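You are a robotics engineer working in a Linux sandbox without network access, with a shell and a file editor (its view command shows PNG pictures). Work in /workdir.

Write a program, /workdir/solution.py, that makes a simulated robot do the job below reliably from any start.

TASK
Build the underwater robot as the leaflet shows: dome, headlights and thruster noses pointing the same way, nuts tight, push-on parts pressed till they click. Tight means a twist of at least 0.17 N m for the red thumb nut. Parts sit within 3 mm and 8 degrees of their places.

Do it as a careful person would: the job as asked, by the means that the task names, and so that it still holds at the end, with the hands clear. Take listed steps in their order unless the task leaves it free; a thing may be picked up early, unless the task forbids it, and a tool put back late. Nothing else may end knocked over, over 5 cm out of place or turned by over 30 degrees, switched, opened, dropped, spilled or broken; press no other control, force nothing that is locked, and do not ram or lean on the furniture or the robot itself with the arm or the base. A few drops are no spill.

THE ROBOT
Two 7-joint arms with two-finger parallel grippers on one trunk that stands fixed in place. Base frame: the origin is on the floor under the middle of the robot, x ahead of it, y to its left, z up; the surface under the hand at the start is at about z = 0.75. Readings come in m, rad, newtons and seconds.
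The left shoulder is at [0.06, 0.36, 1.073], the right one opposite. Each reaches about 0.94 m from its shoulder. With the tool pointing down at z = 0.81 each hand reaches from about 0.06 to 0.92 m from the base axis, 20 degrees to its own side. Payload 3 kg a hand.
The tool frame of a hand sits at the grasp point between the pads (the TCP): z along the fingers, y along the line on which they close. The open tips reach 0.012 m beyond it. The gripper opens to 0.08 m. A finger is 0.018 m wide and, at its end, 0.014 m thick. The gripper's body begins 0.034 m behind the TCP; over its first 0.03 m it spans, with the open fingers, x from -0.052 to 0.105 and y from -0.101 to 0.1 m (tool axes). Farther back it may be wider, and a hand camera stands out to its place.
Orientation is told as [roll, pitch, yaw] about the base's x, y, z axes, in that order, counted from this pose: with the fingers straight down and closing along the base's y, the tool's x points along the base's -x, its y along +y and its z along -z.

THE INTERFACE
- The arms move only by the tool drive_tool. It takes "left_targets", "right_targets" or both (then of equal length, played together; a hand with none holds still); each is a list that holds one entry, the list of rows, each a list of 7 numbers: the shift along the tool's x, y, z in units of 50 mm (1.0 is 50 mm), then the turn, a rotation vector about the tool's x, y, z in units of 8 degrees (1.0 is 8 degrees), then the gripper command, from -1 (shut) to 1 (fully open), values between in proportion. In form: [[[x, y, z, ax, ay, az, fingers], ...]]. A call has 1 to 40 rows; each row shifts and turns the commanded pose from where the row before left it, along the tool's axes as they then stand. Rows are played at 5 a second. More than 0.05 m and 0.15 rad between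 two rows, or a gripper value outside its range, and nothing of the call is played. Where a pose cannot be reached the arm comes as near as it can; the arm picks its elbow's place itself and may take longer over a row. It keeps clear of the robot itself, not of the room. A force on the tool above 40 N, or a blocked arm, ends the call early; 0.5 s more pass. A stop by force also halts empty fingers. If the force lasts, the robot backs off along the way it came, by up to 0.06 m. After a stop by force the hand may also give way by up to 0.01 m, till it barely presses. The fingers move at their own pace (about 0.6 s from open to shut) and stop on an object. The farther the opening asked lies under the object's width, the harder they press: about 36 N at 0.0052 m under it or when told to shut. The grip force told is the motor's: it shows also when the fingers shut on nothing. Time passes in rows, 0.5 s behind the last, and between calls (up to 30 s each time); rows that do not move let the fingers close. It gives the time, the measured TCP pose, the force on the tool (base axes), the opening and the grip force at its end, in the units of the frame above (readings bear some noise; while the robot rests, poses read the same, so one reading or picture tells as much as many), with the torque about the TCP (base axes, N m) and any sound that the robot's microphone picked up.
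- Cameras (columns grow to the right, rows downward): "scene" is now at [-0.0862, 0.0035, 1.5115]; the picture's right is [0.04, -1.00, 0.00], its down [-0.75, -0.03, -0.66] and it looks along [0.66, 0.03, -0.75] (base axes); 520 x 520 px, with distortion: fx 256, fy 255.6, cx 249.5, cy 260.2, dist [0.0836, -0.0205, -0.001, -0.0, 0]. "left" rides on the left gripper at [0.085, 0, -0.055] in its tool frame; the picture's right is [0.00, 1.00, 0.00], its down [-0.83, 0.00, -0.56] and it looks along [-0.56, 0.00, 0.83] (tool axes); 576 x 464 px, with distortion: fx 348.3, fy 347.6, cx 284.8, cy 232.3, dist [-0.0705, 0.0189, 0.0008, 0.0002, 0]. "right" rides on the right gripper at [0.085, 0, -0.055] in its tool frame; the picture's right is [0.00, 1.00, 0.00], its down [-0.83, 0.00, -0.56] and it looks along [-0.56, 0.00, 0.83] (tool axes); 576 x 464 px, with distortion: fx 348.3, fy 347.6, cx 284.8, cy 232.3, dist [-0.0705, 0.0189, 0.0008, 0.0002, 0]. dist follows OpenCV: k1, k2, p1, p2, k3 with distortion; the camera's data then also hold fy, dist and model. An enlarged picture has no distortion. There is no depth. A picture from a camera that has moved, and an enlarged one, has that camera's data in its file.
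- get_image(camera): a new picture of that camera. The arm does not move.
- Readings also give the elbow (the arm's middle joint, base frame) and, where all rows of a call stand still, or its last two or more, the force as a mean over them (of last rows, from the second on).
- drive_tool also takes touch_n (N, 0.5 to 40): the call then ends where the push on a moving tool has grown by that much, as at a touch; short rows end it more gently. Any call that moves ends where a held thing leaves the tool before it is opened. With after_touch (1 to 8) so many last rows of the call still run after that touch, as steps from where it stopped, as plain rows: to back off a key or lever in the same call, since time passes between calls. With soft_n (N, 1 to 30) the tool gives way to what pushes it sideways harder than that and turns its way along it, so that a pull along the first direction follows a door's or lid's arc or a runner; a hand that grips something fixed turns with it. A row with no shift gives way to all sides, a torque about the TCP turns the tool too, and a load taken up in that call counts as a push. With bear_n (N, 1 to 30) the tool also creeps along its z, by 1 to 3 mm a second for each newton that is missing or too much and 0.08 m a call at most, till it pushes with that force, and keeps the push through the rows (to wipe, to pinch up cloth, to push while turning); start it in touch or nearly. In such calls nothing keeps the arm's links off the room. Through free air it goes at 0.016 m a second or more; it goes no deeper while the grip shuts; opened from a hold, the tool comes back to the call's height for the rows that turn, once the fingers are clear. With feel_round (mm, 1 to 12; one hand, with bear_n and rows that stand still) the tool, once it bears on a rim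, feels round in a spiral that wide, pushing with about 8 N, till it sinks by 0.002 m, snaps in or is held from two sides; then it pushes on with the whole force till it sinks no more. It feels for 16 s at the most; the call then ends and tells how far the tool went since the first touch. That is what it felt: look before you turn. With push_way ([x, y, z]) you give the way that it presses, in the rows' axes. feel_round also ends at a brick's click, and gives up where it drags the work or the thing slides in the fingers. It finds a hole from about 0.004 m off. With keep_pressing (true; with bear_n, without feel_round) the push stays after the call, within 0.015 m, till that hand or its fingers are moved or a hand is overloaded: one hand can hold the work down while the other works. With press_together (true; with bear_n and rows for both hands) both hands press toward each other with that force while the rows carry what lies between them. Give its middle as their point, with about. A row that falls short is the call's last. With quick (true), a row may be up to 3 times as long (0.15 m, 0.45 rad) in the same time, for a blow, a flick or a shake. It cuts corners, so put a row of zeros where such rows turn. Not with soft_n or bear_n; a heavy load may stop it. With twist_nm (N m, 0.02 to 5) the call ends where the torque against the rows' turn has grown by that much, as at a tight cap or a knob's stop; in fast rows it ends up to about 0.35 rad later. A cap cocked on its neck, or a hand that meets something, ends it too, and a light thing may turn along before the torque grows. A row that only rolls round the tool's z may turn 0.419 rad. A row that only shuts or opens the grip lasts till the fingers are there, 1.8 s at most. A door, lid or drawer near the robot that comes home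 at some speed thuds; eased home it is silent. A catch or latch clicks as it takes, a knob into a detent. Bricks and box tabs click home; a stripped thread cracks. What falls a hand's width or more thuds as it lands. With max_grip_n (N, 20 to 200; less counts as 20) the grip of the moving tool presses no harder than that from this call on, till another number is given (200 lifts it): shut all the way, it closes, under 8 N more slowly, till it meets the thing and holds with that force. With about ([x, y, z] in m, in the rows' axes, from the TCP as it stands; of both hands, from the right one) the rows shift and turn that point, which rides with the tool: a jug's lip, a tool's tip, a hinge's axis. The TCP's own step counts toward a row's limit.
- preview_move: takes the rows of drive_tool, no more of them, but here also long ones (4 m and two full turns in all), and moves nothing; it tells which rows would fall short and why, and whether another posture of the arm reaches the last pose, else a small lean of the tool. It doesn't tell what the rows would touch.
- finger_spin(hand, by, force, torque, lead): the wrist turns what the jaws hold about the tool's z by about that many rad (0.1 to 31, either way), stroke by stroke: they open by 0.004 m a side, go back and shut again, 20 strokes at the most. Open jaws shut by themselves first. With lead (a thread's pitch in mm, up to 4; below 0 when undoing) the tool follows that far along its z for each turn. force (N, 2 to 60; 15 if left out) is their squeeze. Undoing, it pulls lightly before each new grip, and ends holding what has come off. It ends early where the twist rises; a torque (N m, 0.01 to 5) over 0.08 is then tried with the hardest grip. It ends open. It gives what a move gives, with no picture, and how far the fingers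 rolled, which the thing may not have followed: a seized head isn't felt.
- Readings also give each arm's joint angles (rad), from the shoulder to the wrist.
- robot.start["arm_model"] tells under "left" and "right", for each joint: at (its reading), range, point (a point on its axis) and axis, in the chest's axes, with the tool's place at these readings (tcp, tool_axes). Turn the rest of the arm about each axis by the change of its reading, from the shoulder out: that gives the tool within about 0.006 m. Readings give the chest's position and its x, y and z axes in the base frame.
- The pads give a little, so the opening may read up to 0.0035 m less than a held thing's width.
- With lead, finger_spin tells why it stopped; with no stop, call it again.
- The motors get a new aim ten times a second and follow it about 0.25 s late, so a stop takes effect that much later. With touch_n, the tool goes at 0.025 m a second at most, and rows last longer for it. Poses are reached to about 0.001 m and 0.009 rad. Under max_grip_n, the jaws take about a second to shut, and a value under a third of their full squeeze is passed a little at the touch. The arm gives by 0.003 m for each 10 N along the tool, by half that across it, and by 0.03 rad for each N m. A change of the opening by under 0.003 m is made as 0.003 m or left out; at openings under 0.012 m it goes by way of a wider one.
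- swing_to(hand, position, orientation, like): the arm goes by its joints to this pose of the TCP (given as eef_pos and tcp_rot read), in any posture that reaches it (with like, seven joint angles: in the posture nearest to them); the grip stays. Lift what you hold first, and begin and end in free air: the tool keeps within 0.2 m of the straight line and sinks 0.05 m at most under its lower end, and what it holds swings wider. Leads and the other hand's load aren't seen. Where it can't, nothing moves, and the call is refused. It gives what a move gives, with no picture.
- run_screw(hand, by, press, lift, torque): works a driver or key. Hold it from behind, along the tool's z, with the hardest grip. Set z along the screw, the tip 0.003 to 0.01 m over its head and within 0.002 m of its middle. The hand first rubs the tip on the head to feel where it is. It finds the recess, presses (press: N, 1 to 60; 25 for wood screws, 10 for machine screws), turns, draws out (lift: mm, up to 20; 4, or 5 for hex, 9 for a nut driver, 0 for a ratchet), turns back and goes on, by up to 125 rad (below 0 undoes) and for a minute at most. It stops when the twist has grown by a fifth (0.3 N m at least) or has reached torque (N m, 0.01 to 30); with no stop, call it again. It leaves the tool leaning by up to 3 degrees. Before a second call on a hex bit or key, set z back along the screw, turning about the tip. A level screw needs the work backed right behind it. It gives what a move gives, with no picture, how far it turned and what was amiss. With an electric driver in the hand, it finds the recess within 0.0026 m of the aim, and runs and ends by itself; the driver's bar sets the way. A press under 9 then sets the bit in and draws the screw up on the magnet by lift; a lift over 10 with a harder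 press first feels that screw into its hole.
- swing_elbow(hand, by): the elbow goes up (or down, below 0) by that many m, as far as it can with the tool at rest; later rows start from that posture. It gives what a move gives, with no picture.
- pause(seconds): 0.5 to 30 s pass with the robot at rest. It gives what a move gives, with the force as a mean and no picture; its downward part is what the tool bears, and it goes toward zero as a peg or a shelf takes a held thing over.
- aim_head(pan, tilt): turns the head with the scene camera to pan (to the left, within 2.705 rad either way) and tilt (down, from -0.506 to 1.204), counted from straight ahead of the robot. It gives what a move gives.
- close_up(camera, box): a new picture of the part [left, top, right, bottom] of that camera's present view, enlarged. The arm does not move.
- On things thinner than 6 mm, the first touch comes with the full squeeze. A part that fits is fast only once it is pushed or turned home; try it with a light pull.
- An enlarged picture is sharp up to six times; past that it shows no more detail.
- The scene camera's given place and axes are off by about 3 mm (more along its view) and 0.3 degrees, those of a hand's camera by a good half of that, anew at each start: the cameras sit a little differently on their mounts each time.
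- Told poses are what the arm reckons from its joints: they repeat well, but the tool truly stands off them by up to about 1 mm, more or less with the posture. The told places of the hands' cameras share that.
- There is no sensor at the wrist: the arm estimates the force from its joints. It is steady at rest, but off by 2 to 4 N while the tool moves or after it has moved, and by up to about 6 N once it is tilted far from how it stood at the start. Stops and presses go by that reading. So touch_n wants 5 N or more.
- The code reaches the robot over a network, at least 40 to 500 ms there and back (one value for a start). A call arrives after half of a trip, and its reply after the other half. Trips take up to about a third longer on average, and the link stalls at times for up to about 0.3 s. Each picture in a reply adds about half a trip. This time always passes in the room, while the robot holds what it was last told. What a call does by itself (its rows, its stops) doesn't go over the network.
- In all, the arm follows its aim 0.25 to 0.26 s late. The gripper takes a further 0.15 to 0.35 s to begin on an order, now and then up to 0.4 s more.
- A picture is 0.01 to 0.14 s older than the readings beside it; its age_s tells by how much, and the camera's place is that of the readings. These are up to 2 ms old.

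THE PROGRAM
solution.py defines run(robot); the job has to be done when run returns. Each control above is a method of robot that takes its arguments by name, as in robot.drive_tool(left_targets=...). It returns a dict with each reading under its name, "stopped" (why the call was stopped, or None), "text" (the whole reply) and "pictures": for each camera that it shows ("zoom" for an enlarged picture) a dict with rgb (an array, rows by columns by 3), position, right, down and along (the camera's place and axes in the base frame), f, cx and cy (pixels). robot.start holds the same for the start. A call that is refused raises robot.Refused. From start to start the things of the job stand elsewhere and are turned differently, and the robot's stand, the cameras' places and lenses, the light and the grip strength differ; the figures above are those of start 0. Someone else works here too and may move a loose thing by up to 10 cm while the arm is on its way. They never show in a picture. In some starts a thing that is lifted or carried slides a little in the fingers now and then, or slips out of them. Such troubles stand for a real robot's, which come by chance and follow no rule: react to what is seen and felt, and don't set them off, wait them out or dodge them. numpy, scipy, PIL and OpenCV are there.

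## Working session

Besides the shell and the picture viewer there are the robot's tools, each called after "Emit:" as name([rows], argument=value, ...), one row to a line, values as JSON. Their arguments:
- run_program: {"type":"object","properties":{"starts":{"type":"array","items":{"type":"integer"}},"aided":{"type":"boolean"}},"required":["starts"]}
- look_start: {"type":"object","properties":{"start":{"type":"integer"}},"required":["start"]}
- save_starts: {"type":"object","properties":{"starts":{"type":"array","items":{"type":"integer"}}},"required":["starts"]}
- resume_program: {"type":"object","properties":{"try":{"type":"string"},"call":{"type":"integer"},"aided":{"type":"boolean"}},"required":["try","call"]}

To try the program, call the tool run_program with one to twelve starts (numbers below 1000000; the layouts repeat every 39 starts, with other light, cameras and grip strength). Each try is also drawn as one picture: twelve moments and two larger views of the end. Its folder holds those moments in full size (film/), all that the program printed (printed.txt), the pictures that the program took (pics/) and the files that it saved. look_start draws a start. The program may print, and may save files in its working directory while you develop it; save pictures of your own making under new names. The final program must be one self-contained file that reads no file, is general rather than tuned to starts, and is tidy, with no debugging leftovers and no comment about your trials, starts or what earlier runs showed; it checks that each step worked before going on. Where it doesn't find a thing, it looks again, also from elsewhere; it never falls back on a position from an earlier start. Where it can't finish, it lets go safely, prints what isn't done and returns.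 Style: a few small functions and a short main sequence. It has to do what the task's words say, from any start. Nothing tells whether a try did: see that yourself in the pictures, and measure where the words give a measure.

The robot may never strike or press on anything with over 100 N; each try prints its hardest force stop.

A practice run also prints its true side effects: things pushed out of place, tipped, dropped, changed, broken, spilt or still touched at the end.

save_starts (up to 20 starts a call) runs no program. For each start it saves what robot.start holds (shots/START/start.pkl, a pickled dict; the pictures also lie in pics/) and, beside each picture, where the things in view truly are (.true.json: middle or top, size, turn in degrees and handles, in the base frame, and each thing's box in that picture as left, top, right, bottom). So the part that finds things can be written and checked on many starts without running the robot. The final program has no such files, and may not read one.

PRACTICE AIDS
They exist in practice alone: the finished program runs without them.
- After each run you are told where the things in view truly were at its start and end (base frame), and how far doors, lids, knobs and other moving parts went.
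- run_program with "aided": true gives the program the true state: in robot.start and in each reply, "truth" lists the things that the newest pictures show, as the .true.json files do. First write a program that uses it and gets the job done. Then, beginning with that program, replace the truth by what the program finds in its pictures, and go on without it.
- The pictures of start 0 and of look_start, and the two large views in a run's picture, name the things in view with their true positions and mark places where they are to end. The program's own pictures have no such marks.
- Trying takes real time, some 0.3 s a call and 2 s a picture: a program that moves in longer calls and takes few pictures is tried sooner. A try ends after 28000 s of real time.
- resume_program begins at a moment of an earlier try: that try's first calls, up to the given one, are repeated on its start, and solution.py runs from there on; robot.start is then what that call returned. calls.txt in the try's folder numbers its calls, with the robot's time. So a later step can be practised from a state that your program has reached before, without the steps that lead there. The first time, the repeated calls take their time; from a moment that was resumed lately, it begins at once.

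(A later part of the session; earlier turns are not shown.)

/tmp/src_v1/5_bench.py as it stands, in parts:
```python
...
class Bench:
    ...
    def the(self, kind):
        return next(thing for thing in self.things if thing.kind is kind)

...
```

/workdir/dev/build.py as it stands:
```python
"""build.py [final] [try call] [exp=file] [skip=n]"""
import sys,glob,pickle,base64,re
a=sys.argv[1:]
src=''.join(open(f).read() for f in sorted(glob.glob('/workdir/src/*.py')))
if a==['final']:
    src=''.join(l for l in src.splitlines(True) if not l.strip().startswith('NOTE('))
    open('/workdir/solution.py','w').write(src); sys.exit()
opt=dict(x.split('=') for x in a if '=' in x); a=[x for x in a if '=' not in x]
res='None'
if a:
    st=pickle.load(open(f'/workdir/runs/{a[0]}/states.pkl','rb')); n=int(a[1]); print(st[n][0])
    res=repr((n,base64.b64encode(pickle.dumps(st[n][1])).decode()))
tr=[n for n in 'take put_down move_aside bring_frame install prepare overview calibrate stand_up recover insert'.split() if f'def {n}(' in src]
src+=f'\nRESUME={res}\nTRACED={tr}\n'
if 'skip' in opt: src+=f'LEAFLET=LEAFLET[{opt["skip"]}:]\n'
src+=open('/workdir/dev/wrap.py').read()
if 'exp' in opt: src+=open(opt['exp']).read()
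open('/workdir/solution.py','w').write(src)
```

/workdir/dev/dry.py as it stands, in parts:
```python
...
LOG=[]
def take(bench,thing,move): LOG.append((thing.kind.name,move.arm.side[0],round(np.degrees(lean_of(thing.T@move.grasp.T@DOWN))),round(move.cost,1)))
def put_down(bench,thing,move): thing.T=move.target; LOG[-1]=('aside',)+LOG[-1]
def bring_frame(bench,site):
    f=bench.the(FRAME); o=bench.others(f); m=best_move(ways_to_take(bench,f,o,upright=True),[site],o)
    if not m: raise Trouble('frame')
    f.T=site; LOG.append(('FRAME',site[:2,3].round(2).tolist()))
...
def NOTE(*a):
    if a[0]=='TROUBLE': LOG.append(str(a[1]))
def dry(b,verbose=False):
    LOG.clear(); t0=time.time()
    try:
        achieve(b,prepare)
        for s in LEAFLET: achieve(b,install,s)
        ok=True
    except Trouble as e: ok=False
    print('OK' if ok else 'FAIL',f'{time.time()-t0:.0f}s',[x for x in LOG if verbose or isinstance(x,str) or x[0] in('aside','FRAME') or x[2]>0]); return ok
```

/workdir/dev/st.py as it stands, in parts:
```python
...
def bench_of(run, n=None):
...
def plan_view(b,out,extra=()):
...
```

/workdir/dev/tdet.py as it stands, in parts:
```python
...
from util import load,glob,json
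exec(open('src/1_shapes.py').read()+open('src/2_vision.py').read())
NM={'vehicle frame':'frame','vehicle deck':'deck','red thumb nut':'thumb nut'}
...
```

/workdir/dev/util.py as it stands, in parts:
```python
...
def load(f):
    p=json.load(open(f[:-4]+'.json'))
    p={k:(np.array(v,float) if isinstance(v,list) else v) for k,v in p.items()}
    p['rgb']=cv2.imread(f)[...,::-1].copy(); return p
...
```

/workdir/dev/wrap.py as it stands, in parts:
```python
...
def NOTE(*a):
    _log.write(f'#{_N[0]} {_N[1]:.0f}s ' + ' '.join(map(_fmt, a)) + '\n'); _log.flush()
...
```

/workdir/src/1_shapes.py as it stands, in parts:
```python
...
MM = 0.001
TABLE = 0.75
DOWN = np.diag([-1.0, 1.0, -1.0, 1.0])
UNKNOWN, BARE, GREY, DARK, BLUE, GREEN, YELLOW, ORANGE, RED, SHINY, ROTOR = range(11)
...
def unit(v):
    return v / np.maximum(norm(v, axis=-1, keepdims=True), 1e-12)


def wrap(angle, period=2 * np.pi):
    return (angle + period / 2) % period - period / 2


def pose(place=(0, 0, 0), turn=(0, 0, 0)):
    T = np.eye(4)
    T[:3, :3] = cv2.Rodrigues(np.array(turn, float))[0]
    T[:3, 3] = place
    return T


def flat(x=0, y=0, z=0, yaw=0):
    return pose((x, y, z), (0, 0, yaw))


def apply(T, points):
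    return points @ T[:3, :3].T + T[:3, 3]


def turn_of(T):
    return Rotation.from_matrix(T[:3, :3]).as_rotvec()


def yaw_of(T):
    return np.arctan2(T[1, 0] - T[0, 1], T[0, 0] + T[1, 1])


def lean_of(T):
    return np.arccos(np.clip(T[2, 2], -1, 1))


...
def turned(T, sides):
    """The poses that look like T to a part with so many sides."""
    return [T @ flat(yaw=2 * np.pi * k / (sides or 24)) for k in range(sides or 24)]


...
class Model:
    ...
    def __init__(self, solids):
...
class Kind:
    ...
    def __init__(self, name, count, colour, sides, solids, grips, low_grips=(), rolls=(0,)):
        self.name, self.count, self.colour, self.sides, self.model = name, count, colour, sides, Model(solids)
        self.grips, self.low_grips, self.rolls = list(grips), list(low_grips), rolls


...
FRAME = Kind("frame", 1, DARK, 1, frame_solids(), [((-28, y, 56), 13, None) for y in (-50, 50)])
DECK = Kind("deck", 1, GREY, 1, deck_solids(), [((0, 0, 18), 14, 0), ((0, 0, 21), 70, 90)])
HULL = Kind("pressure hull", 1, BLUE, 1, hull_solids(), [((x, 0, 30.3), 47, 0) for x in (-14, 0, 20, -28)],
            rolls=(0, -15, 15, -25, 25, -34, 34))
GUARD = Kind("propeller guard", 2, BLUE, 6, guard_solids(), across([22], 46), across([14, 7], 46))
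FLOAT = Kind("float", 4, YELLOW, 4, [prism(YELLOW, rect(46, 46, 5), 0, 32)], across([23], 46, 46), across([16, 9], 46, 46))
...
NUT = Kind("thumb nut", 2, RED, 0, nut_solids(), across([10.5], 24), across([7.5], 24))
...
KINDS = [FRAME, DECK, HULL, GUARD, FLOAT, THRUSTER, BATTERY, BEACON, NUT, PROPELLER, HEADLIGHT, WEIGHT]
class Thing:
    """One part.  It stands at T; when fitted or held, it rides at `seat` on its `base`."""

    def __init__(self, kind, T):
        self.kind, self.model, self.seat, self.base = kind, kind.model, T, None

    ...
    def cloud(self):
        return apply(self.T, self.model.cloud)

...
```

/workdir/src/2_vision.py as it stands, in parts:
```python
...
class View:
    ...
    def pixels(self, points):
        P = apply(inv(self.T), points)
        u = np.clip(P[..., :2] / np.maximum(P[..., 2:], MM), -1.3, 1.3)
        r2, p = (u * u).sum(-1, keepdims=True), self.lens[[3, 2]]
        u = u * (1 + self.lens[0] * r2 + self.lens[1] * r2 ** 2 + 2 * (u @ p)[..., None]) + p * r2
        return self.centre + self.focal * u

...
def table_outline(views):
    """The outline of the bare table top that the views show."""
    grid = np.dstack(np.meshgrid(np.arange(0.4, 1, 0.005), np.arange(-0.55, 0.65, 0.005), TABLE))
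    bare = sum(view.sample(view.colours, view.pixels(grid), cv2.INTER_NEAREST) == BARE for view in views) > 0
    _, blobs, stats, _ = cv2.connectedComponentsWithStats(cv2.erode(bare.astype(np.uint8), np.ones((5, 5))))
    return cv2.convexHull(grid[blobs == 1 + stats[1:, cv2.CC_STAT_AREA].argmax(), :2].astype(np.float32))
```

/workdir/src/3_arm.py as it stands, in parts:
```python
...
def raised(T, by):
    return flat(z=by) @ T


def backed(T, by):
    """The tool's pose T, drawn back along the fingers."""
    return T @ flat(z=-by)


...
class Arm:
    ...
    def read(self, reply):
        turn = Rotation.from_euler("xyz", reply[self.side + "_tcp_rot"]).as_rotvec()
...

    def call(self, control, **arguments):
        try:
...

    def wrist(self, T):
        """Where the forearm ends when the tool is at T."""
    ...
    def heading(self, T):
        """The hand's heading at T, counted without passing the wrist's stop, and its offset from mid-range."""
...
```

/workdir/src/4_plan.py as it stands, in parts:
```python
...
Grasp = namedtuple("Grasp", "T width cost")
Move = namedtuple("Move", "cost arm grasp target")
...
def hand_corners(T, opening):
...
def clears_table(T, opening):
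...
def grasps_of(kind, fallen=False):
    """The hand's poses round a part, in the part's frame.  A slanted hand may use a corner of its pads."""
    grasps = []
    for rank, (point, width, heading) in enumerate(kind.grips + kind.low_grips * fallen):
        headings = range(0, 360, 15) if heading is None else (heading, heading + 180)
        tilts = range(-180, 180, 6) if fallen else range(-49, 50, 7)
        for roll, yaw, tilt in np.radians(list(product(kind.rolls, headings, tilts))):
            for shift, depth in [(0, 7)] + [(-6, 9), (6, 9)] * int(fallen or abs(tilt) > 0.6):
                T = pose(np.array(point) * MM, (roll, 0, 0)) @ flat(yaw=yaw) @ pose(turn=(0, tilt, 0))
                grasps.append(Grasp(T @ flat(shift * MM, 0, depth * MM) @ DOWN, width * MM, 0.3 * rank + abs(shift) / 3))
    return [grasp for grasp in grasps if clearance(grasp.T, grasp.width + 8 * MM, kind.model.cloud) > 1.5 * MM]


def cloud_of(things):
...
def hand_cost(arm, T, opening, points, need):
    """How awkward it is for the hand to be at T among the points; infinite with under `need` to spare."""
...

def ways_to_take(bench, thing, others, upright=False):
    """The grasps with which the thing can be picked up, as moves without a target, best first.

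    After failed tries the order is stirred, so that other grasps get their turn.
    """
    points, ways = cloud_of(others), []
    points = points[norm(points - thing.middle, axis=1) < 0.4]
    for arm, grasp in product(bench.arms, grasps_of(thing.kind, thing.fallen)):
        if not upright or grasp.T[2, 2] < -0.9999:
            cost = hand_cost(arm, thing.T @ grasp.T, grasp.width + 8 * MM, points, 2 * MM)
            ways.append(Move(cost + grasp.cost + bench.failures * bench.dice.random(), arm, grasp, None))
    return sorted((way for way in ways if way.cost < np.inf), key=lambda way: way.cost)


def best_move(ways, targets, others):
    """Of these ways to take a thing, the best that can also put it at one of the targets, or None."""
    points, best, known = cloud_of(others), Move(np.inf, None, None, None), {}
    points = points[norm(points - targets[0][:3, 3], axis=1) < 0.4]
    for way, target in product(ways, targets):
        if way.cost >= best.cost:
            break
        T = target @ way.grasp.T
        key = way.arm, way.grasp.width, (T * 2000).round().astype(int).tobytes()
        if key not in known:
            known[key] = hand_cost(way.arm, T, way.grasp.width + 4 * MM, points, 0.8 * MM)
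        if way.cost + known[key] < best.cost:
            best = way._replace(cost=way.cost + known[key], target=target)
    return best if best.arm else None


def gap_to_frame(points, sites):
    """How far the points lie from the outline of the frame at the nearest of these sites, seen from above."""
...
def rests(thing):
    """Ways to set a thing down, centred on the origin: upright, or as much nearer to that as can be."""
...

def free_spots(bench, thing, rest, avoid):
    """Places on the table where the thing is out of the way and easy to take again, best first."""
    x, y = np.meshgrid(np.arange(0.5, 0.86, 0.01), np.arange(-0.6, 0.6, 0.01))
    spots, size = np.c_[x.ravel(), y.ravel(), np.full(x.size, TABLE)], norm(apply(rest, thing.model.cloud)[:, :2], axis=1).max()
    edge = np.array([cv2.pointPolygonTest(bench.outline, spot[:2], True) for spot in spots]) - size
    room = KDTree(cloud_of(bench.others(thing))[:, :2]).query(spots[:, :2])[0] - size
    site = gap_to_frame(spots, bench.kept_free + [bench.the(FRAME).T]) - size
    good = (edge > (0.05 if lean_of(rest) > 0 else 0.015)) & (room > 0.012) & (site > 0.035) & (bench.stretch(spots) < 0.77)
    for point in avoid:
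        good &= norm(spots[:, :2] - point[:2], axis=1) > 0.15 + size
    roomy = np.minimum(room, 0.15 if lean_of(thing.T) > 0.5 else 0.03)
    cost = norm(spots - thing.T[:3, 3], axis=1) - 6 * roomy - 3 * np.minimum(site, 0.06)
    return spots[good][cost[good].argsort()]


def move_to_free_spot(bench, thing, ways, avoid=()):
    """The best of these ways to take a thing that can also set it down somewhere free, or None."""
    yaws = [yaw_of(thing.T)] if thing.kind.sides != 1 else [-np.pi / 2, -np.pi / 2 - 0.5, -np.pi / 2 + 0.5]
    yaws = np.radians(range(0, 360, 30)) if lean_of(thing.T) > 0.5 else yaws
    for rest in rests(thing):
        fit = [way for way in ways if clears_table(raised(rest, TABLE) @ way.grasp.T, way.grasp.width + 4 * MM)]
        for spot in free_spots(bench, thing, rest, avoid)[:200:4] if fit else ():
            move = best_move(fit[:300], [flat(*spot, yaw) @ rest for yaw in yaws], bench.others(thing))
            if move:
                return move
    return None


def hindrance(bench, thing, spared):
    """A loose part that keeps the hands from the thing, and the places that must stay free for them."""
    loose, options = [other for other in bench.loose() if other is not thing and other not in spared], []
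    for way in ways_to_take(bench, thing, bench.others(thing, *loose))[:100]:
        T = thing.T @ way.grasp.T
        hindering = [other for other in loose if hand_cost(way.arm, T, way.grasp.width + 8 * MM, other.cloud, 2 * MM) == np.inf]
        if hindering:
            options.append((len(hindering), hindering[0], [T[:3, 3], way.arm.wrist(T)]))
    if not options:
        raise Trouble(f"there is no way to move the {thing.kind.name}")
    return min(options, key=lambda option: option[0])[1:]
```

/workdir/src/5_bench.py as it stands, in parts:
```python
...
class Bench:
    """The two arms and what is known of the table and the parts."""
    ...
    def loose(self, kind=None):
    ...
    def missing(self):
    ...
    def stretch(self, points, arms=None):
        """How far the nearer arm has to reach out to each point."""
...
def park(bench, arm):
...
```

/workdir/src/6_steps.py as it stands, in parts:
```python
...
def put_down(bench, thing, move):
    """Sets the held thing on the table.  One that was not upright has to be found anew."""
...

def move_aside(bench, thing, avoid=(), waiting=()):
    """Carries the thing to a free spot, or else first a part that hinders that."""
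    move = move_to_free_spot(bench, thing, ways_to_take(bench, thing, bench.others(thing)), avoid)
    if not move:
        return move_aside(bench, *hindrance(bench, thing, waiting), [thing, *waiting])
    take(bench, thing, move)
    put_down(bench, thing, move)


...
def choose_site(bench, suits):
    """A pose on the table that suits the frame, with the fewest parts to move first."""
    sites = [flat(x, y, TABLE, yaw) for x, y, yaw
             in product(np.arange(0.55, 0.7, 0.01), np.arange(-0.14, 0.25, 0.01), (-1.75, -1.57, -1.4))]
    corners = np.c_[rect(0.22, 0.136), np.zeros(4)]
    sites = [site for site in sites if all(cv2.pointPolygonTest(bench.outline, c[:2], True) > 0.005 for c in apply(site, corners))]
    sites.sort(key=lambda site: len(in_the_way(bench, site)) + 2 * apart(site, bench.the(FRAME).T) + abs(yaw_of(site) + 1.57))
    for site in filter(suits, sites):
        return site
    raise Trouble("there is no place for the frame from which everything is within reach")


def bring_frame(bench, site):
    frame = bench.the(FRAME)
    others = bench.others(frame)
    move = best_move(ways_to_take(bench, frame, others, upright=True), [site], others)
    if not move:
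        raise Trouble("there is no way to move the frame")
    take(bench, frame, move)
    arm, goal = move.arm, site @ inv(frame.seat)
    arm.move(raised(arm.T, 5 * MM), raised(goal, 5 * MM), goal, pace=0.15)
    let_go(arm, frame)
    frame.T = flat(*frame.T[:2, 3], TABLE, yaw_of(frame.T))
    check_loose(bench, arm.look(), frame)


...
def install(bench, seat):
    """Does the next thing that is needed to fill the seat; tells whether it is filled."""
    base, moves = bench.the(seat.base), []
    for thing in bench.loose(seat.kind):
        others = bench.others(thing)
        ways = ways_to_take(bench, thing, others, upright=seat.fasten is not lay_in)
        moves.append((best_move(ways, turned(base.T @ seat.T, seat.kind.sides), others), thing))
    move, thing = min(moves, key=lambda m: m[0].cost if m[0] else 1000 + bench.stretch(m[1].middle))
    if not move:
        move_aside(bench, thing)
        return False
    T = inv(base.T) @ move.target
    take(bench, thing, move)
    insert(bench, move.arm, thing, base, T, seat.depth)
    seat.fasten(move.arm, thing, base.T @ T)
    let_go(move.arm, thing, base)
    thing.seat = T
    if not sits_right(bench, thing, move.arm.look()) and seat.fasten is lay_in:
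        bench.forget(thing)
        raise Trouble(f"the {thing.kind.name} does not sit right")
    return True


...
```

View /tmp/m.png

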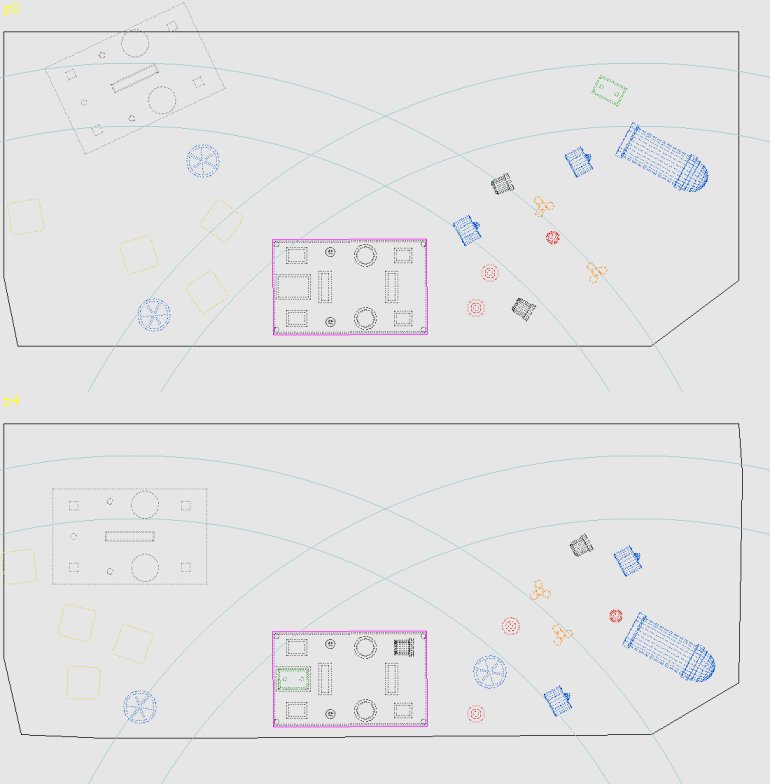

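```bash
cd /workdir; python3 - <<'EOF'
p='src/4_plan.py'; s=open(p).read()
a=s.index('def free_spots('); b=s.index('def hindrance(')
s=s[:a]+'''def table_merit(bench, thing, avoid):
    """For each cell of the table, how good it is to put the thing there; far below zero where it must not be."""
    cells, others = CELLS.reshape(-1, 3), bench.others(thing)
    edge = np.array([cv2.pointPolygonTest(bench.outline, cell[:2], True) for cell in cells])
    room = KDTree(cloud_of(others)[:, :2]).query(cells[:, :2])[0]
    site = gap_to_frame(cells, bench.kept_free + [bench.the(FRAME).T])
    toppled = lean_of(thing.T) > 0.5
    merit = 6 * np.minimum(room, 0.15 if toppled else 0.03) + 3 * np.minimum(site, 0.06)
    merit[(edge < (0.05 if toppled else 0.015)) | (room < 0.012) | (site < 0.035)] = -100
    for point in avoid:
        merit[norm(cells[:, :2] - point[:2], axis=1) < 0.15] = -100
    for far in (other.middle for other in others if bench.stretch(other.middle) > 0.8 and other in bench.loose()):
        shoulder = min((arm.shoulder for arm in bench.arms), key=lambda shoulder: norm(shoulder - far))
        merit -= 0.2 * (norm((cells - far - 0.12 * unit(shoulder - far))[:, :2], axis=1) < 0.17)
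    return merit.reshape(CELLS.shape[:2]).astype(np.float32)


def free_places(bench, thing, rest, merit):
    """Poses on the table where the thing, lying as `rest`, is out of the way and within reach, best first."""
    places, spots = [], CELLS[::3, ::3]
    for yaw in yaw_of(thing.T) + np.radians(range(0, 360, 30)):
        T, footprint = flat(yaw=yaw) @ rest, np.zeros((61, 61), np.uint8)
        cv2.fillConvexPoly(footprint, cv2.convexHull((30.5 + apply(T, thing.model.cloud)[:, :2] / CELL).astype(np.int32)), 1)
        cost = norm(spots - thing.middle, axis=2) + 0.02 * abs(wrap(yaw - yaw_of(thing.T))) - cv2.erode(merit, footprint)[::3, ::3]
        good = (cost < 10) & (bench.stretch(spots) < 0.77)
        places += [(c, spot, T) for c, spot in zip(cost[good], spots[good])]
    places.sort(key=lambda place: place[0])
    return [flat(*spot) @ T for _, spot, T in places[:60] + places[60::len(places) // 200 + 1]]


def move_to_free_place(bench, thing, ways, avoid=(), onward=()):
    """One of these ways to take a thing, with a free place to set it down, or None.

    If `onward` ways are given, one of them has to be able to take it on from there.
    """
    others, merit = bench.others(thing), table_merit(bench, thing, avoid)
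    points = cloud_of(others)
    for rest in rests(thing):
        fit = [way for way in ways if clears_table(raised(rest, TABLE) @ way.grasp.T, way.grasp.width + 4 * MM)][:200]
        for place in free_places(bench, thing, rest, merit) if fit else ():
            costs = (hand_cost(way.arm, place @ way.grasp.T, way.grasp.width + 8 * MM, points, 4 * MM) for way in onward[:40])
            move = (not onward or any(cost < np.inf for cost in costs)) and best_move(fit, [place], points)
            if move:
                return move
    return None


'''+s[b:]
s=s.replace('''def ways_to_take(bench, thing, others, upright=False):
    """The grasps with which the thing can be picked up, as moves without a target, best first.
''','''def ways_to_take(bench, thing, others, upright=False, spare=8 * MM):
    """The grasps with which the thing can be picked up, as moves without a target, best first.
''').replace("cost = hand_cost(arm, thing.T @ grasp.T, grasp.width + 8 * MM, points, 2 * MM)","cost = hand_cost(arm, thing.T @ grasp.T, grasp.width + spare, points, spare / 4)")
s=s.replace('''def best_move(ways, targets, others):''','''def best_move(ways, targets, points):''').replace('''    points, best, known = cloud_of(others), Move(np.inf, None, None, None), {}
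''','''    best, known = Move(np.inf, None, None, None), {}
''').replace("way.grasp.width + 4 * MM, points, 0.8 * MM)","way.grasp.width + 4 * MM, points, 1 * MM)")
open(p,'w').write(s)
p='src/1_shapes.py'; s=open(p).read()
s=s.replace("TABLE = 0.75\n","TABLE, CELL = 0.75, 0.005\nCELLS = np.dstack(np.meshgrid(np.arange(0.4, 1, CELL), np.arange(-0.6, 0.65, CELL), TABLE))\n")
open(p,'w').write(s)
p='src/2_vision.py'; s=open(p).read()
a=s.index("    grid = np.dstack(np.meshgrid(np.arange(0.4, 1"); b=s.index("    bare = sum(")
s=s[:a]+s[b:].replace("view.pixels(grid)","view.pixels(CELLS)").replace("grid[blobs","CELLS[blobs")
open(p,'w').write(s)
p='src/6_steps.py'; s=open(p).read()
s=s.replace("move_to_free_spot","move_to_free_place")
s=s.replace('''def move_aside(bench, thing, avoid=(), waiting=()):
    """Carries the thing to a free spot, or else first a part that hinders that."""
    move = move_to_free_place(bench, thing, ways_to_take(bench, thing, bench.others(thing)), avoid)
    if not move:
        return move_aside(bench, *hindrance(bench, thing, waiting), [thing, *waiting])
''','''def move_aside(bench, thing, avoid=(), onward=(), waiting=()):
    """Carries the thing to a free place, or else first a part that hinders that."""
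    move = move_to_free_place(bench, thing, ways_to_take(bench, thing, bench.others(thing)), avoid, onward)
    if not move:
        return move_aside(bench, *hindrance(bench, thing, waiting), waiting=[thing, *waiting])
''')
s=s.replace("upright=True), [site], others)","upright=True), [site], cloud_of(others))")
s=s.replace('''    base, moves = bench.the(seat.base), []
    for thing in bench.loose(seat.kind):
        others = bench.others(thing)
        ways = ways_to_take(bench, thing, others, upright=seat.fasten is not lay_in)
        moves.append((best_move(ways, turned(base.T @ seat.T, seat.kind.sides), others), thing))
''','''    base, moves, upright = bench.the(seat.base), [], seat.fasten is not lay_in
    for thing in bench.loose(seat.kind):
        ways = ways_to_take(bench, thing, bench.others(thing), upright)
        moves.append((best_move(ways, turned(base.T @ seat.T, seat.kind.sides), cloud_of(bench.others(thing))), thing))
''').replace('''        move_aside(bench, thing)
        return False''','''        fitted = Thing(seat.kind, base.T @ seat.T)
        move_aside(bench, thing, onward=ways_to_take(bench, fitted, bench.others(thing), upright, spare=4 * MM))
        return False''')
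s=s.replace("np.arange(-0.14, 0.25, 0.01)","np.arange(-0.14, 0.25, 0.02)")
open(p,'w').write(s)
p='dev/dry.py'; s=open(p).read()
s=s.replace("[site],o)","[site],cloud_of(o))").replace("round(move.cost,1)","round(float(move.cost),1)")
s=s.replace("[x for x in LOG if verbose or isinstance(x,str) or x[0] in('aside','FRAME') or x[2]>0])","; '.join(x if isinstance(x,str) else ' '.join(map(str,x)) for x in LOG[:60] if verbose or isinstance(x,str) or x[0] in('aside','FRAME') or x[2]>0 or x[3]>6))".replace("; '.join","'; '.join",1))
s+='''
def survey_bench(n):
    """bench from saved survey states (runs) or from truth"""
    b=bench_of('017_start1',16); b.things=[]
    L=json.load(open(f'/workdir/shots/{n}/pics/000_scene.true.json'))['things']
    names={'vehicle frame':FRAME,'vehicle deck':DECK,'red thumb nut':NUT}; names.update({k.name:k for k in KINDS})
    for t in L:
        k=names[t['name']]; T=flat(*t['centre'][:2],TABLE,np.radians(t['yaw']))@flat(-k.model.centre[0],-k.model.centre[1]); b.things.append(Thing(k,T))
    rng=np.random.default_rng(n)
    for k in b.missing():
        for _ in range(999):
            p=(rng.uniform(.58,.8),rng.uniform(.25,.52)) if k is FLOAT else (rng.uniform(.58,.72),rng.uniform(.03,.2)) if k is GUARD else (rng.uniform(.58,.8),rng.uniform(-.28,-.05))
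            t=Thing(k,flat(*p,TABLE,rng.uniform(-2.2,-.9)))
            if KDTree(cloud_of(b.things)[:,:2]).query(t.cloud[:,:2])[0].min()>.025 and all(gap_to_frame(t.middle,[b.the(q).T])>.03 for q in (FRAME,DECK)): break
        b.things.append(t)
    return b
if __name__=='__main__' and len(sys.argv)>1:
    for n in map(int,sys.argv[1:]):
        b=survey_bench(n); print(n,end=' ')
        if not dry(b): plan_view(b,f'/tmp/p{n}.png')
        sys.stdout.flush()
'''
open(p,'w').write(s)
EOF
grep -n "join" dev/dry.py; (python3 dev/dry.py 0 1 2 3 5 6 7 8 9 10 > /tmp/d1.txt 2>&1 &  python3 dev/dry.py 4 11 12 13 14 15 16 17 18 19 > /tmp/d2.txt 2>&1; wait); cat /tmp/d1.txt /tmp/d2.txt | sed 's/aside /~/g; s/propeller guard/guard/g; s/ballast //g; s/pressure //g; s/thumb //g; s/ pack//g' | cut -c1-420
```

```text
29:    print('OK' if ok else 'FAIL',f'{time.time()-t0:.0f}s','; '.join(x if isinstance(x,str) else ' '.join(map(str,x)) for x in LOG[:60] if verbose or isinstance(x,str) or x[0] in('aside','FRAME') or x[2]>0 or x[3]>6)); return ok
Still running in the background as job /tmp/bash_jobs.1000/825f5f8cd616 (pid 3587).
```

```bash
cd /workdir; cat /tmp/d1.txt /tmp/d2.txt | sed 's/aside /~/g; s/propeller guard/guard/g; s/ballast //g; s/pressure //g; s/thumb //g; s/ pack//g' | cut -c1-420; top -bn1 | head -12
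```

```text
0 FAIL 463s ~nut r 0 0.0; ~nut r 0 0.0; ~guard l 0 0.0; ~guard l 0 0.2; ~weight r 7 1.2; FRAME [0.62, 0.06]; ~thruster l 21 2.4; ~hull r 26 4.5; weight r 35 6.0; ~battery r 21 4.3; ~hull r 15 1.6; ~hull r 15 1.6; ~hull r 15 1.6; ~hull r 15 1.6; ~hull r 15 1.6; ~hull r 15 1.6; ~hull r 15 1.6; ~hull r 15 1.6; ~hull r 15 1.6; ~hull r 15 1.6; ~hull r 15 1.6; ~hull r 15 1.6; ~hull r 15 1.6; ~hull r 15 1.6; ~hull r 15 1.6;
1 OK 55s ~guard l 0 0.0; ~guard r 0 0.0; ~nut r 0 0.0; ~thruster r 0 0.4; ~nut l 7 2.9; FRAME [0.64, 0.04]; ~hull r 28 3.8; hull r 7 3.9; ~nut r 14 1.9
2 OK 45s ~guard l 0 0.6; ~guard l 0 1.0; ~nut r 0 0.0; ~weight r 0 0.7; FRAME [0.64, 0.04]; ~hull r 34 4.7; hull r 21 6.2; ~nut r 14 1.4
3 OK 34s ~guard l 0 0.0; ~nut r 0 0.3; ~guard l 0 0.0; ~thruster r 0 0.6; FRAME [0.64, 0.04]; ~hull r 28 3.9; hull r 7 4.4; deck l 28 3.6
5 OK 45s ~thruster r 0 0.3; ~guard l 0 0.0; ~guard r 0 0.1; ~nut r 0 1.0; ~thruster r 0 0.2; FRAME [0.65, 0.02]; ~headlight r 0 0.5; ~hull r 26 2.3; hull r 17 6.6; deck l 21 2.5
6 OK 44s ~propeller r 0 0.1; ~guard l 0 0.0; ~guard l 0 0.0; ~weight r 14 2.7; ~thruster r 0 0.5; FRAME [0.62, 0.06]; ~hull r 26 2.3; ~nut r 14 1.5
7 OK 43s ~nut l 0 0.1; ~guard l 0 0.1; ~thruster r 0 0.4; ~guard l 0 0.1; ~weight r 0 1.2; FRAME [0.64, 0.04]; weight r 7 2.9; ~hull r 26 2.3; hull r 7 3.3
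8 OK 52s ~thruster l 0 0.2; ~guard l 0 0.1; ~nut r 0 0.0; ~guard l 0 0.1; ~weight r 0 0.7; ~thruster r 0 1.1; FRAME [0.65, 0.02]; weight r 7 2.1; ~hull r 26 3.1; hull r 17 6.6; ~nut r 14 1.9
9 OK 44s ~guard r 0 0.0; ~nut r 0 0.0; ~guard l 0 0.0; ~weight l 0 0.1; ~propeller l 0 0.5; ~nut r 7 1.7; FRAME [0.64, 0.04]; weight r 14 3.5; ~battery r 14 1.9; ~hull r 34 3.1; hull r 17 6.6
10 OK 43s ~nut r 0 0.0; ~guard l 0 0.0; ~guard l 0 0.0; ~nut l 0 1.8; FRAME [0.62, 0.06]; ~headlight r 0 0.6; ~hull r 26 2.3; deck l 7 1.2
4 FAIL 401s ~guard l 0 0.0; ~float l 0 0.5; ~guard l 0 2.0; ~float l 0 0.8; FRAME [0.66, 0.16]; ~thruster r 0 0.1; ~hull r 26 2.9; ~weight r 35 7.9; ~thruster l 0 0.2; ~nut r 0 0.1; FRAME [0.62, 0.06]; ~battery r 21 2.7; ~headlight r 7 2.1; ~hull r 15 1.6; ~hull r 15 1.6; ~hull r 15 1.6; ~hull r 15 1.6; ~hull r 15 1.6; ~hull r 15 1.6; ~hull r 15 1.6; ~hull r 15 1.6; ~hull r 15 1.6; ~hull r 15 1.6; ~hull r 15 1.6; ~hu
11 OK 44s ~nut r 0 0.2; ~guard l 0 0.0; ~thruster l 0 0.3; ~nut r 7 0.9; ~guard l 0 0.0; ~thruster r 0 0.2; FRAME [0.64, 0.04]; ~hull r 26 2.5; hull r 7 3.6; deck l 14 1.8
12 OK 50s ~guard l 0 0.0; ~nut r 0 0.0; ~guard l 0 0.0; ~thruster r 0 0.3; FRAME [0.64, 0.04]; ~hull r 26 2.9; hull r 17 6.6; ~nut r 14 1.5
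13 OK 35s ~nut l 0 0.0; ~guard l 0 0.0; ~guard r 0 0.0; ~nut l 14 1.5; FRAME [0.62, 0.06]; ~headlight r 0 0.4; ~hull r 25 2.2; hull r 17 6.6; deck l 14 1.8
14 FAIL 304s there is no place for the frame from which everything is within reach; there is no place for the frame from which everything is within reach; there is no place for the frame from which everything is within reach; there is no place for the frame from which everything is within reach; there is no place for the frame from which everything is within reach; there is no place for the frame from which everythin
15 FAIL 265s ~guard r 0 0.1; ~nut r 0 0.1; ~propeller r 0 0.8; ~thruster r 7 1.4; ~weight r 7 1.5; FRAME [0.67, 0.0]; ~hull r 26 3.0; ~hull r 0 0.6; ~hull r 0 0.6; ~hull r 0 0.6; ~hull r 0 0.6; ~hull r 0 0.6; ~hull r 0 0.6; ~hull r 0 0.6; ~hull r 0 0.6; ~hull r 0 0.6; ~hull r 0 0.6; ~hull r 0 0.6; ~hull r 0 0.6; ~hull r 0 0.6; ~hull r 0 0.6; ~hull r 0 0.6; ~hull r 0 0.6; ~hull r 0 0.6; ~hull r 0 0.6; ~hull r 0 0.6; ~
16 OK 42s ~nut r 0 0.0; ~guard l 0 0.0; ~guard l 0 0.2; ~weight r 0 0.7; FRAME [0.62, 0.06]; ~hull r 26 3.1; hull r 7 3.4
17 FAIL 43s ~guard l 0 0.0; ~thruster l 0 0.3; ~nut l 0 0.4; ~guard l 0 0.6; ~propeller r 0 1.1; FRAME [0.64, 0.04]; ~battery r 14 3.2; ~battery r 7 0.6; ~battery r 7 0.6; ~battery r 7 0.6; ~battery r 7 0.6; ~battery r 7 0.6; ~battery r 7 0.6; ~battery r 7 0.6; ~battery r 7 0.6; ~battery r 7 0.6; ~battery r 7 0.6; ~battery r 7 0.6; ~battery r 7 0.6; ~battery r 7 0.6; ~battery r 7 0.6; ~battery r 7 0.6; ~battery r 7 0
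top - 16:25:12 up  2:42,  0 users,  load average: 1.00, 1.32, 1.28
Tasks: 83 total, 3 running, 80 sleep, 0 d-sleep, 0 stopped, 0 zombie
%Cpu(s): 50.0 us,  2.4 sy,  0.0 ni, 47.6 id,  0.0 wa,  0.0 hi,  0.0 si,  0.0 st 
MiB Mem :   3984.7 total,   3761.2 free,    291.1 used,    112.4 buff/cache     
MiB Swap:      0.0 total,      0.0 free,      0.0 used.   3693.7 avail Mem 

  PID USER      PR  NI    VIRT    RES    SHR S  %CPU  %MEM     TIME+ COMMAND
 3593 agent     20   0  488356 103264  47540 R  98.3   2.5  19:08.63 python3.13
 3918 agent     20   0    8484   5564   3308 R   4.9   0.1   0:00.01 top
    1 root      10 -10   62464  11632   9120 S   0.0   0.3   0:23.42 process_a+
    2 root      20   0       0      0      0 S   0.0   0.0   0:00.01 kthreadd
    3 root      20   0       0      0      0 S   0.0   0.0   0:00.00 pool_work+
```

```bash
cd /workdir; pkill -f dry.py; python3 - <<'EOF'
p='src/6_steps.py'; s=open(p).read()
s=s.replace("fitted = Thing(seat.kind, base.T @ seat.T)","fitted = Thing(seat.kind, seat.T, base)"); open(p,'w').write(s)
p='src/1_shapes.py'; s=open(p).read()
s=s.replace('''    def __init__(self, kind, T):
        self.kind, self.model, self.seat, self.base = kind, kind.model, T, None''','''    def __init__(self, kind, seat, base=None):
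        self.kind, self.model, self.seat, self.base = kind, kind.model, seat, base'''); open(p,'w').write(s)
p='dev/dry.py'; s=open(p).read()
s=s.replace("def put_down(bench,thing,move): thing.T=move.target;","def put_down(bench,thing,move):\n    if len(LOG)>3 and all(x[:2]==('aside',thing.kind.name) for x in LOG[-4:-1]): raise KeyError('loop')\n    thing.T=move.target;")
s=s.replace("LOG.append(str(a[1]))","LOG.append(str(a[1])); raise KeyError").replace("except Trouble as e","except (Trouble,KeyError) as e")
open(p,'w').write(s)
EOF
cat > /tmp/t.py <<'EOF'
exec(open('dev/dry.py').read())
from collections import Counter
b=survey_bench(14); t=b.the(HULL); print(t.T[:3,3],np.degrees(yaw_of(t.T))); pts=np.zeros((1,3)); C=Counter(); arm=b.arms[0]; L=[]
for g in grasps_of(HULL):
    T=t.T@g.T; d=norm(arm.wrist(T)-arm.shoulder)-.7194
    corners=hand_corners(T,g.width+8*MM); behind = corners[:, 0] - max(0.885, T[0, 3] + 0.045) - 0.3 * (corners[:, 2] - TABLE)
    L.append((round(d/MM,1),round((corners[:,2].min()-TABLE)/MM,1),round(behind.max()/MM),round(np.degrees(lean_of(g.T@DOWN))),(g.T[:3,3]/MM).round().tolist(),round(arm.heading(T)[1],1)))
for l in [l for l in sorted(L) if l[1]>-3][:14]: print(*l)
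EOF
python3 /tmp/t.py
```

```text
[ 0.92 -0.11  0.75] -89.0
-6.7 0.5 -10 36 [22.0, -4.0, 36.0] -2.5
-6.7 0.5 -10 36 [22.0, -4.0, 36.0] 0.6
-6.5 -1.2 -7 39 [23.0, -4.0, 36.0] -2.5
-6.5 -1.2 -7 39 [23.0, -4.0, 36.0] 0.7
-5.3 1.4 -13 35 [21.0, -4.0, 36.0] -2.6
-5.3 1.4 -13 35 [21.0, -4.0, 36.0] 0.6
-2.3 2.4 -15 34 [20.0, -4.0, 36.0] -2.6
-2.3 2.4 -15 34 [20.0, -4.0, 36.0] 0.5
-2.1 -1.2 -7 39 [3.0, -4.0, 36.0] -2.5
-2.1 -1.2 -7 39 [3.0, -4.0, 36.0] 0.6
-1.9 0.5 -10 36 [2.0, -4.0, 36.0] -2.6
-1.9 0.5 -10 36 [2.0, -4.0, 36.0] 0.6
-0.2 1.4 -13 35 [1.0, -4.0, 36.0] -2.6
-0.2 1.4 -13 35 [1.0, -4.0, 36.0] 0.6
```

```bash
cd /workdir; python3 - <<'EOF'
p='src/4_plan.py'; s=open(p).read()
a=s.index("            for shift, depth in [(0, 7)]"); b=s.index("    return [grasp for grasp in grasps if clearance")
s=s[:a]+'''            T = pose(np.array(point) * MM, (roll, 0, 0)) @ flat(yaw=yaw) @ pose(turn=(0, tilt, 0))
            for shift, depth in [(0, 7)] + [(-6, 9.5), (6, 9.5)] * int(fallen or lean_of(T) > 0.55):
                grasps.append(Grasp(T @ flat(shift * MM, 0, depth * MM) @ DOWN, width * MM, 0.3 * rank + abs(shift) / 3))
'''+s[b:]
open(p,'w').write(s)
p='src/1_shapes.py'; s=open(p).read()
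s=s.replace("for x in (-14, 0, 20, -28)],\n            rolls=(0, -15, 15, -25, 25, -34, 34))","for x in (-14, 0, 24, -25)],\n            rolls=(0, -15, 15, -25, 25, -33, 33, -36, 36))")
open(p,'w').write(s)
EOF
cat > /tmp/e1.py <<'EOF'
def EXPERIMENT(robot):
    bench = Bench(robot); arm = bench.arms[0]
    park(bench, bench.arms[1])
    for tilt, roll in ((-0.8, 0), (0, 0.62)):
        for slack in (6, 3, 2, 1, 0, -2):
            def P(r): return flat(0.06 + r * np.cos(0.1), -0.36 + r * np.sin(0.1), 0.88, 0.1 + (np.pi / 2 if roll else np.pi)) @ pose(turn=(0, -tilt, 0)) @ pose(turn=(-roll, 0, 0)) @ DOWN
            rs = np.arange(0.7, 1, 0.0002); r = max(r for r in rs if norm(arm.wrist(P(r)) - arm.shoulder) < 0.7194 - slack * MM)
            T = P(r)
            arm.move(backed(T, 0.04)); arm.move(T, touch_n=8); s = arm.stopped; arm.call('pause', seconds=0.6)
            NOTE('slack', slack, r, T[:3, 2], (arm.T - T)[:3, 3] / MM, np.degrees(turn_of(inv(T) @ arm.T)), s)
EOF
python3 dev/build.py exp=/tmp/e1.py
```

```text
(no output)
```

Emit:
run_program(starts=[1])

```text
start 1: the program ran to its end; ended at 80 s after 38 calls; force stops 0; side effects: none; picture: runs/019_start1/film.png
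truly, at the start (base frame, m): vehicle frame middle [0.783, 0.077, 0.794], turned -89.0 degrees; pressure hull middle [0.911, -0.199, 0.779], turned -66.0 degrees; vehicle deck middle [0.816, 0.356, 0.767], turned -94.0 degrees; ballast weight middle [0.776, -0.068, 0.764], turned -103.0 degrees; ballast weight middle [0.795, -0.14, 0.764], turned -96.0 degrees; battery pack middle [0.796, -0.293, 0.768], turned -107.0 degrees; thruster middle [0.666, 0.005, 0.774], turned -127.0 degrees; headlight middle [0.714, -0.222, 0.769], turned -125.0 degrees; red thumb nut middle [0.658, -0.082, 0.757], turned -75.0 degrees; propeller middle [0.704, -0.15, 0.759], turned -81.0 degrees; propeller guard middle [0.616, 0.165, 0.764], turned -110.0 degrees; float middle [0.684, 0.243, 0.766], turned -88.0 degrees; float middle [0.598, 0.293, 0.766], turned -105.0 degrees; thruster middle [0.6, -0.138, 0.774], turned -85.0 degrees; headlight middle [0.599, -0.228, 0.769], turned -90.0 degrees; red thumb nut middle [0.718, -0.073, 0.757], turned -116.0 degrees
truly, at the end (base frame, m): vehicle frame middle [0.783, 0.077, 0.794], turned -89.0 degrees; pressure hull middle [0.911, -0.199, 0.779], turned -66.0 degrees; vehicle deck middle [0.816, 0.356, 0.767], turned -94.0 degrees; ballast weight middle [0.776, -0.068, 0.764], turned -103.0 degrees; ballast weight middle [0.795, -0.14, 0.764], turned -96.0 degrees; battery pack middle [0.796, -0.293, 0.768], turned -107.0 degrees; thruster middle [0.666, 0.005, 0.774], turned -127.0 degrees; headlight middle [0.714, -0.222, 0.769], turned -125.0 degrees; red thumb nut middle [0.658, -0.082, 0.757], turned -75.0 degrees; propeller middle [0.704, -0.15, 0.759], turned -81.0 degrees; propeller guard middle [0.616, 0.165, 0.764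], turned -110.0 degrees; float middle [0.684, 0.243, 0.766], turned -88.0 degrees; float middle [0.598, 0.293, 0.766], turned -105.0 degrees; thruster middle [0.6, -0.138, 0.774], turned -85.0 degrees; headlight middle [0.599, -0.228, 0.769], turned -90.0 degrees; red thumb nut middle [0.718, -0.073, 0.757], turned -116.0 degrees
```

```bash
cd /workdir; grep slack runs/019_start1/log.txt | cut -c1-250; grep -i "reach\|Error" runs/019_start1/log.txt | cut -c150-520 | head -5
```

```text
#5 15s slack 6 0.91 [0.71 0.07 -0.70] [-0.53 -0.17 0.10] [-0.10 0.11 0.10] None
#8 21s slack 3 0.92 [0.71 0.07 -0.70] [-0.12 1.41 -0.70] [-0.02 0.06 0.02] None
#11 27s slack 2 0.92 [0.71 0.07 -0.70] [-0.01 -1.19 0.60] [0.04 0.00 -0.26] None
#14 32s slack 1 0.92 [0.71 0.07 -0.70] [-0.11 0.41 0.60] [0.18 -0.23 0.22] None
#17 38s slack 0 0.92 [0.71 0.07 -0.70] [-0.50 -1.19 -0.30] [-0.19 0.17 0.02] None
#20 44s slack -2 0.92 [0.71 0.07 -0.70] [-1.99 0.81 1.90] [-0.19 -0.17 0.02] out of reach
#23 51s slack 6 0.90 [0.58 0.06 -0.81] [0.00 -0.67 0.10] [0.06 -0.23 -0.13] None
#26 57s slack 3 0.90 [0.58 0.06 -0.81] [0.72 -0.07 -0.40] [0.06 -0.27 -0.18] None
#29 63s slack 2 0.91 [0.58 0.06 -0.81] [-0.78 0.13 0.40] [0.06 0.03 0.24] None
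#32 69s slack 1 0.91 [0.58 0.06 -0.81] [0.03 0.03 -0.10] [-0.23 0.33 -0.04] None
#35 74s slack 0 0.91 [0.58 0.06 -0.81] [-0.17 0.13 -0.10] [0.17 0.21 -0.10] None
#38 80s slack -2 0.91 [0.58 0.06 -0.81] [-2.16 0.03 0.40] [0.06 -0.11 0.14] None
.10 0.46 -0.15 0.41 -3.09] STOP h right hand out of reach, approached as far as the arm can: row 1 (row 1: the arm is stretched; short by 0.004 m and 0.0 rad)
```

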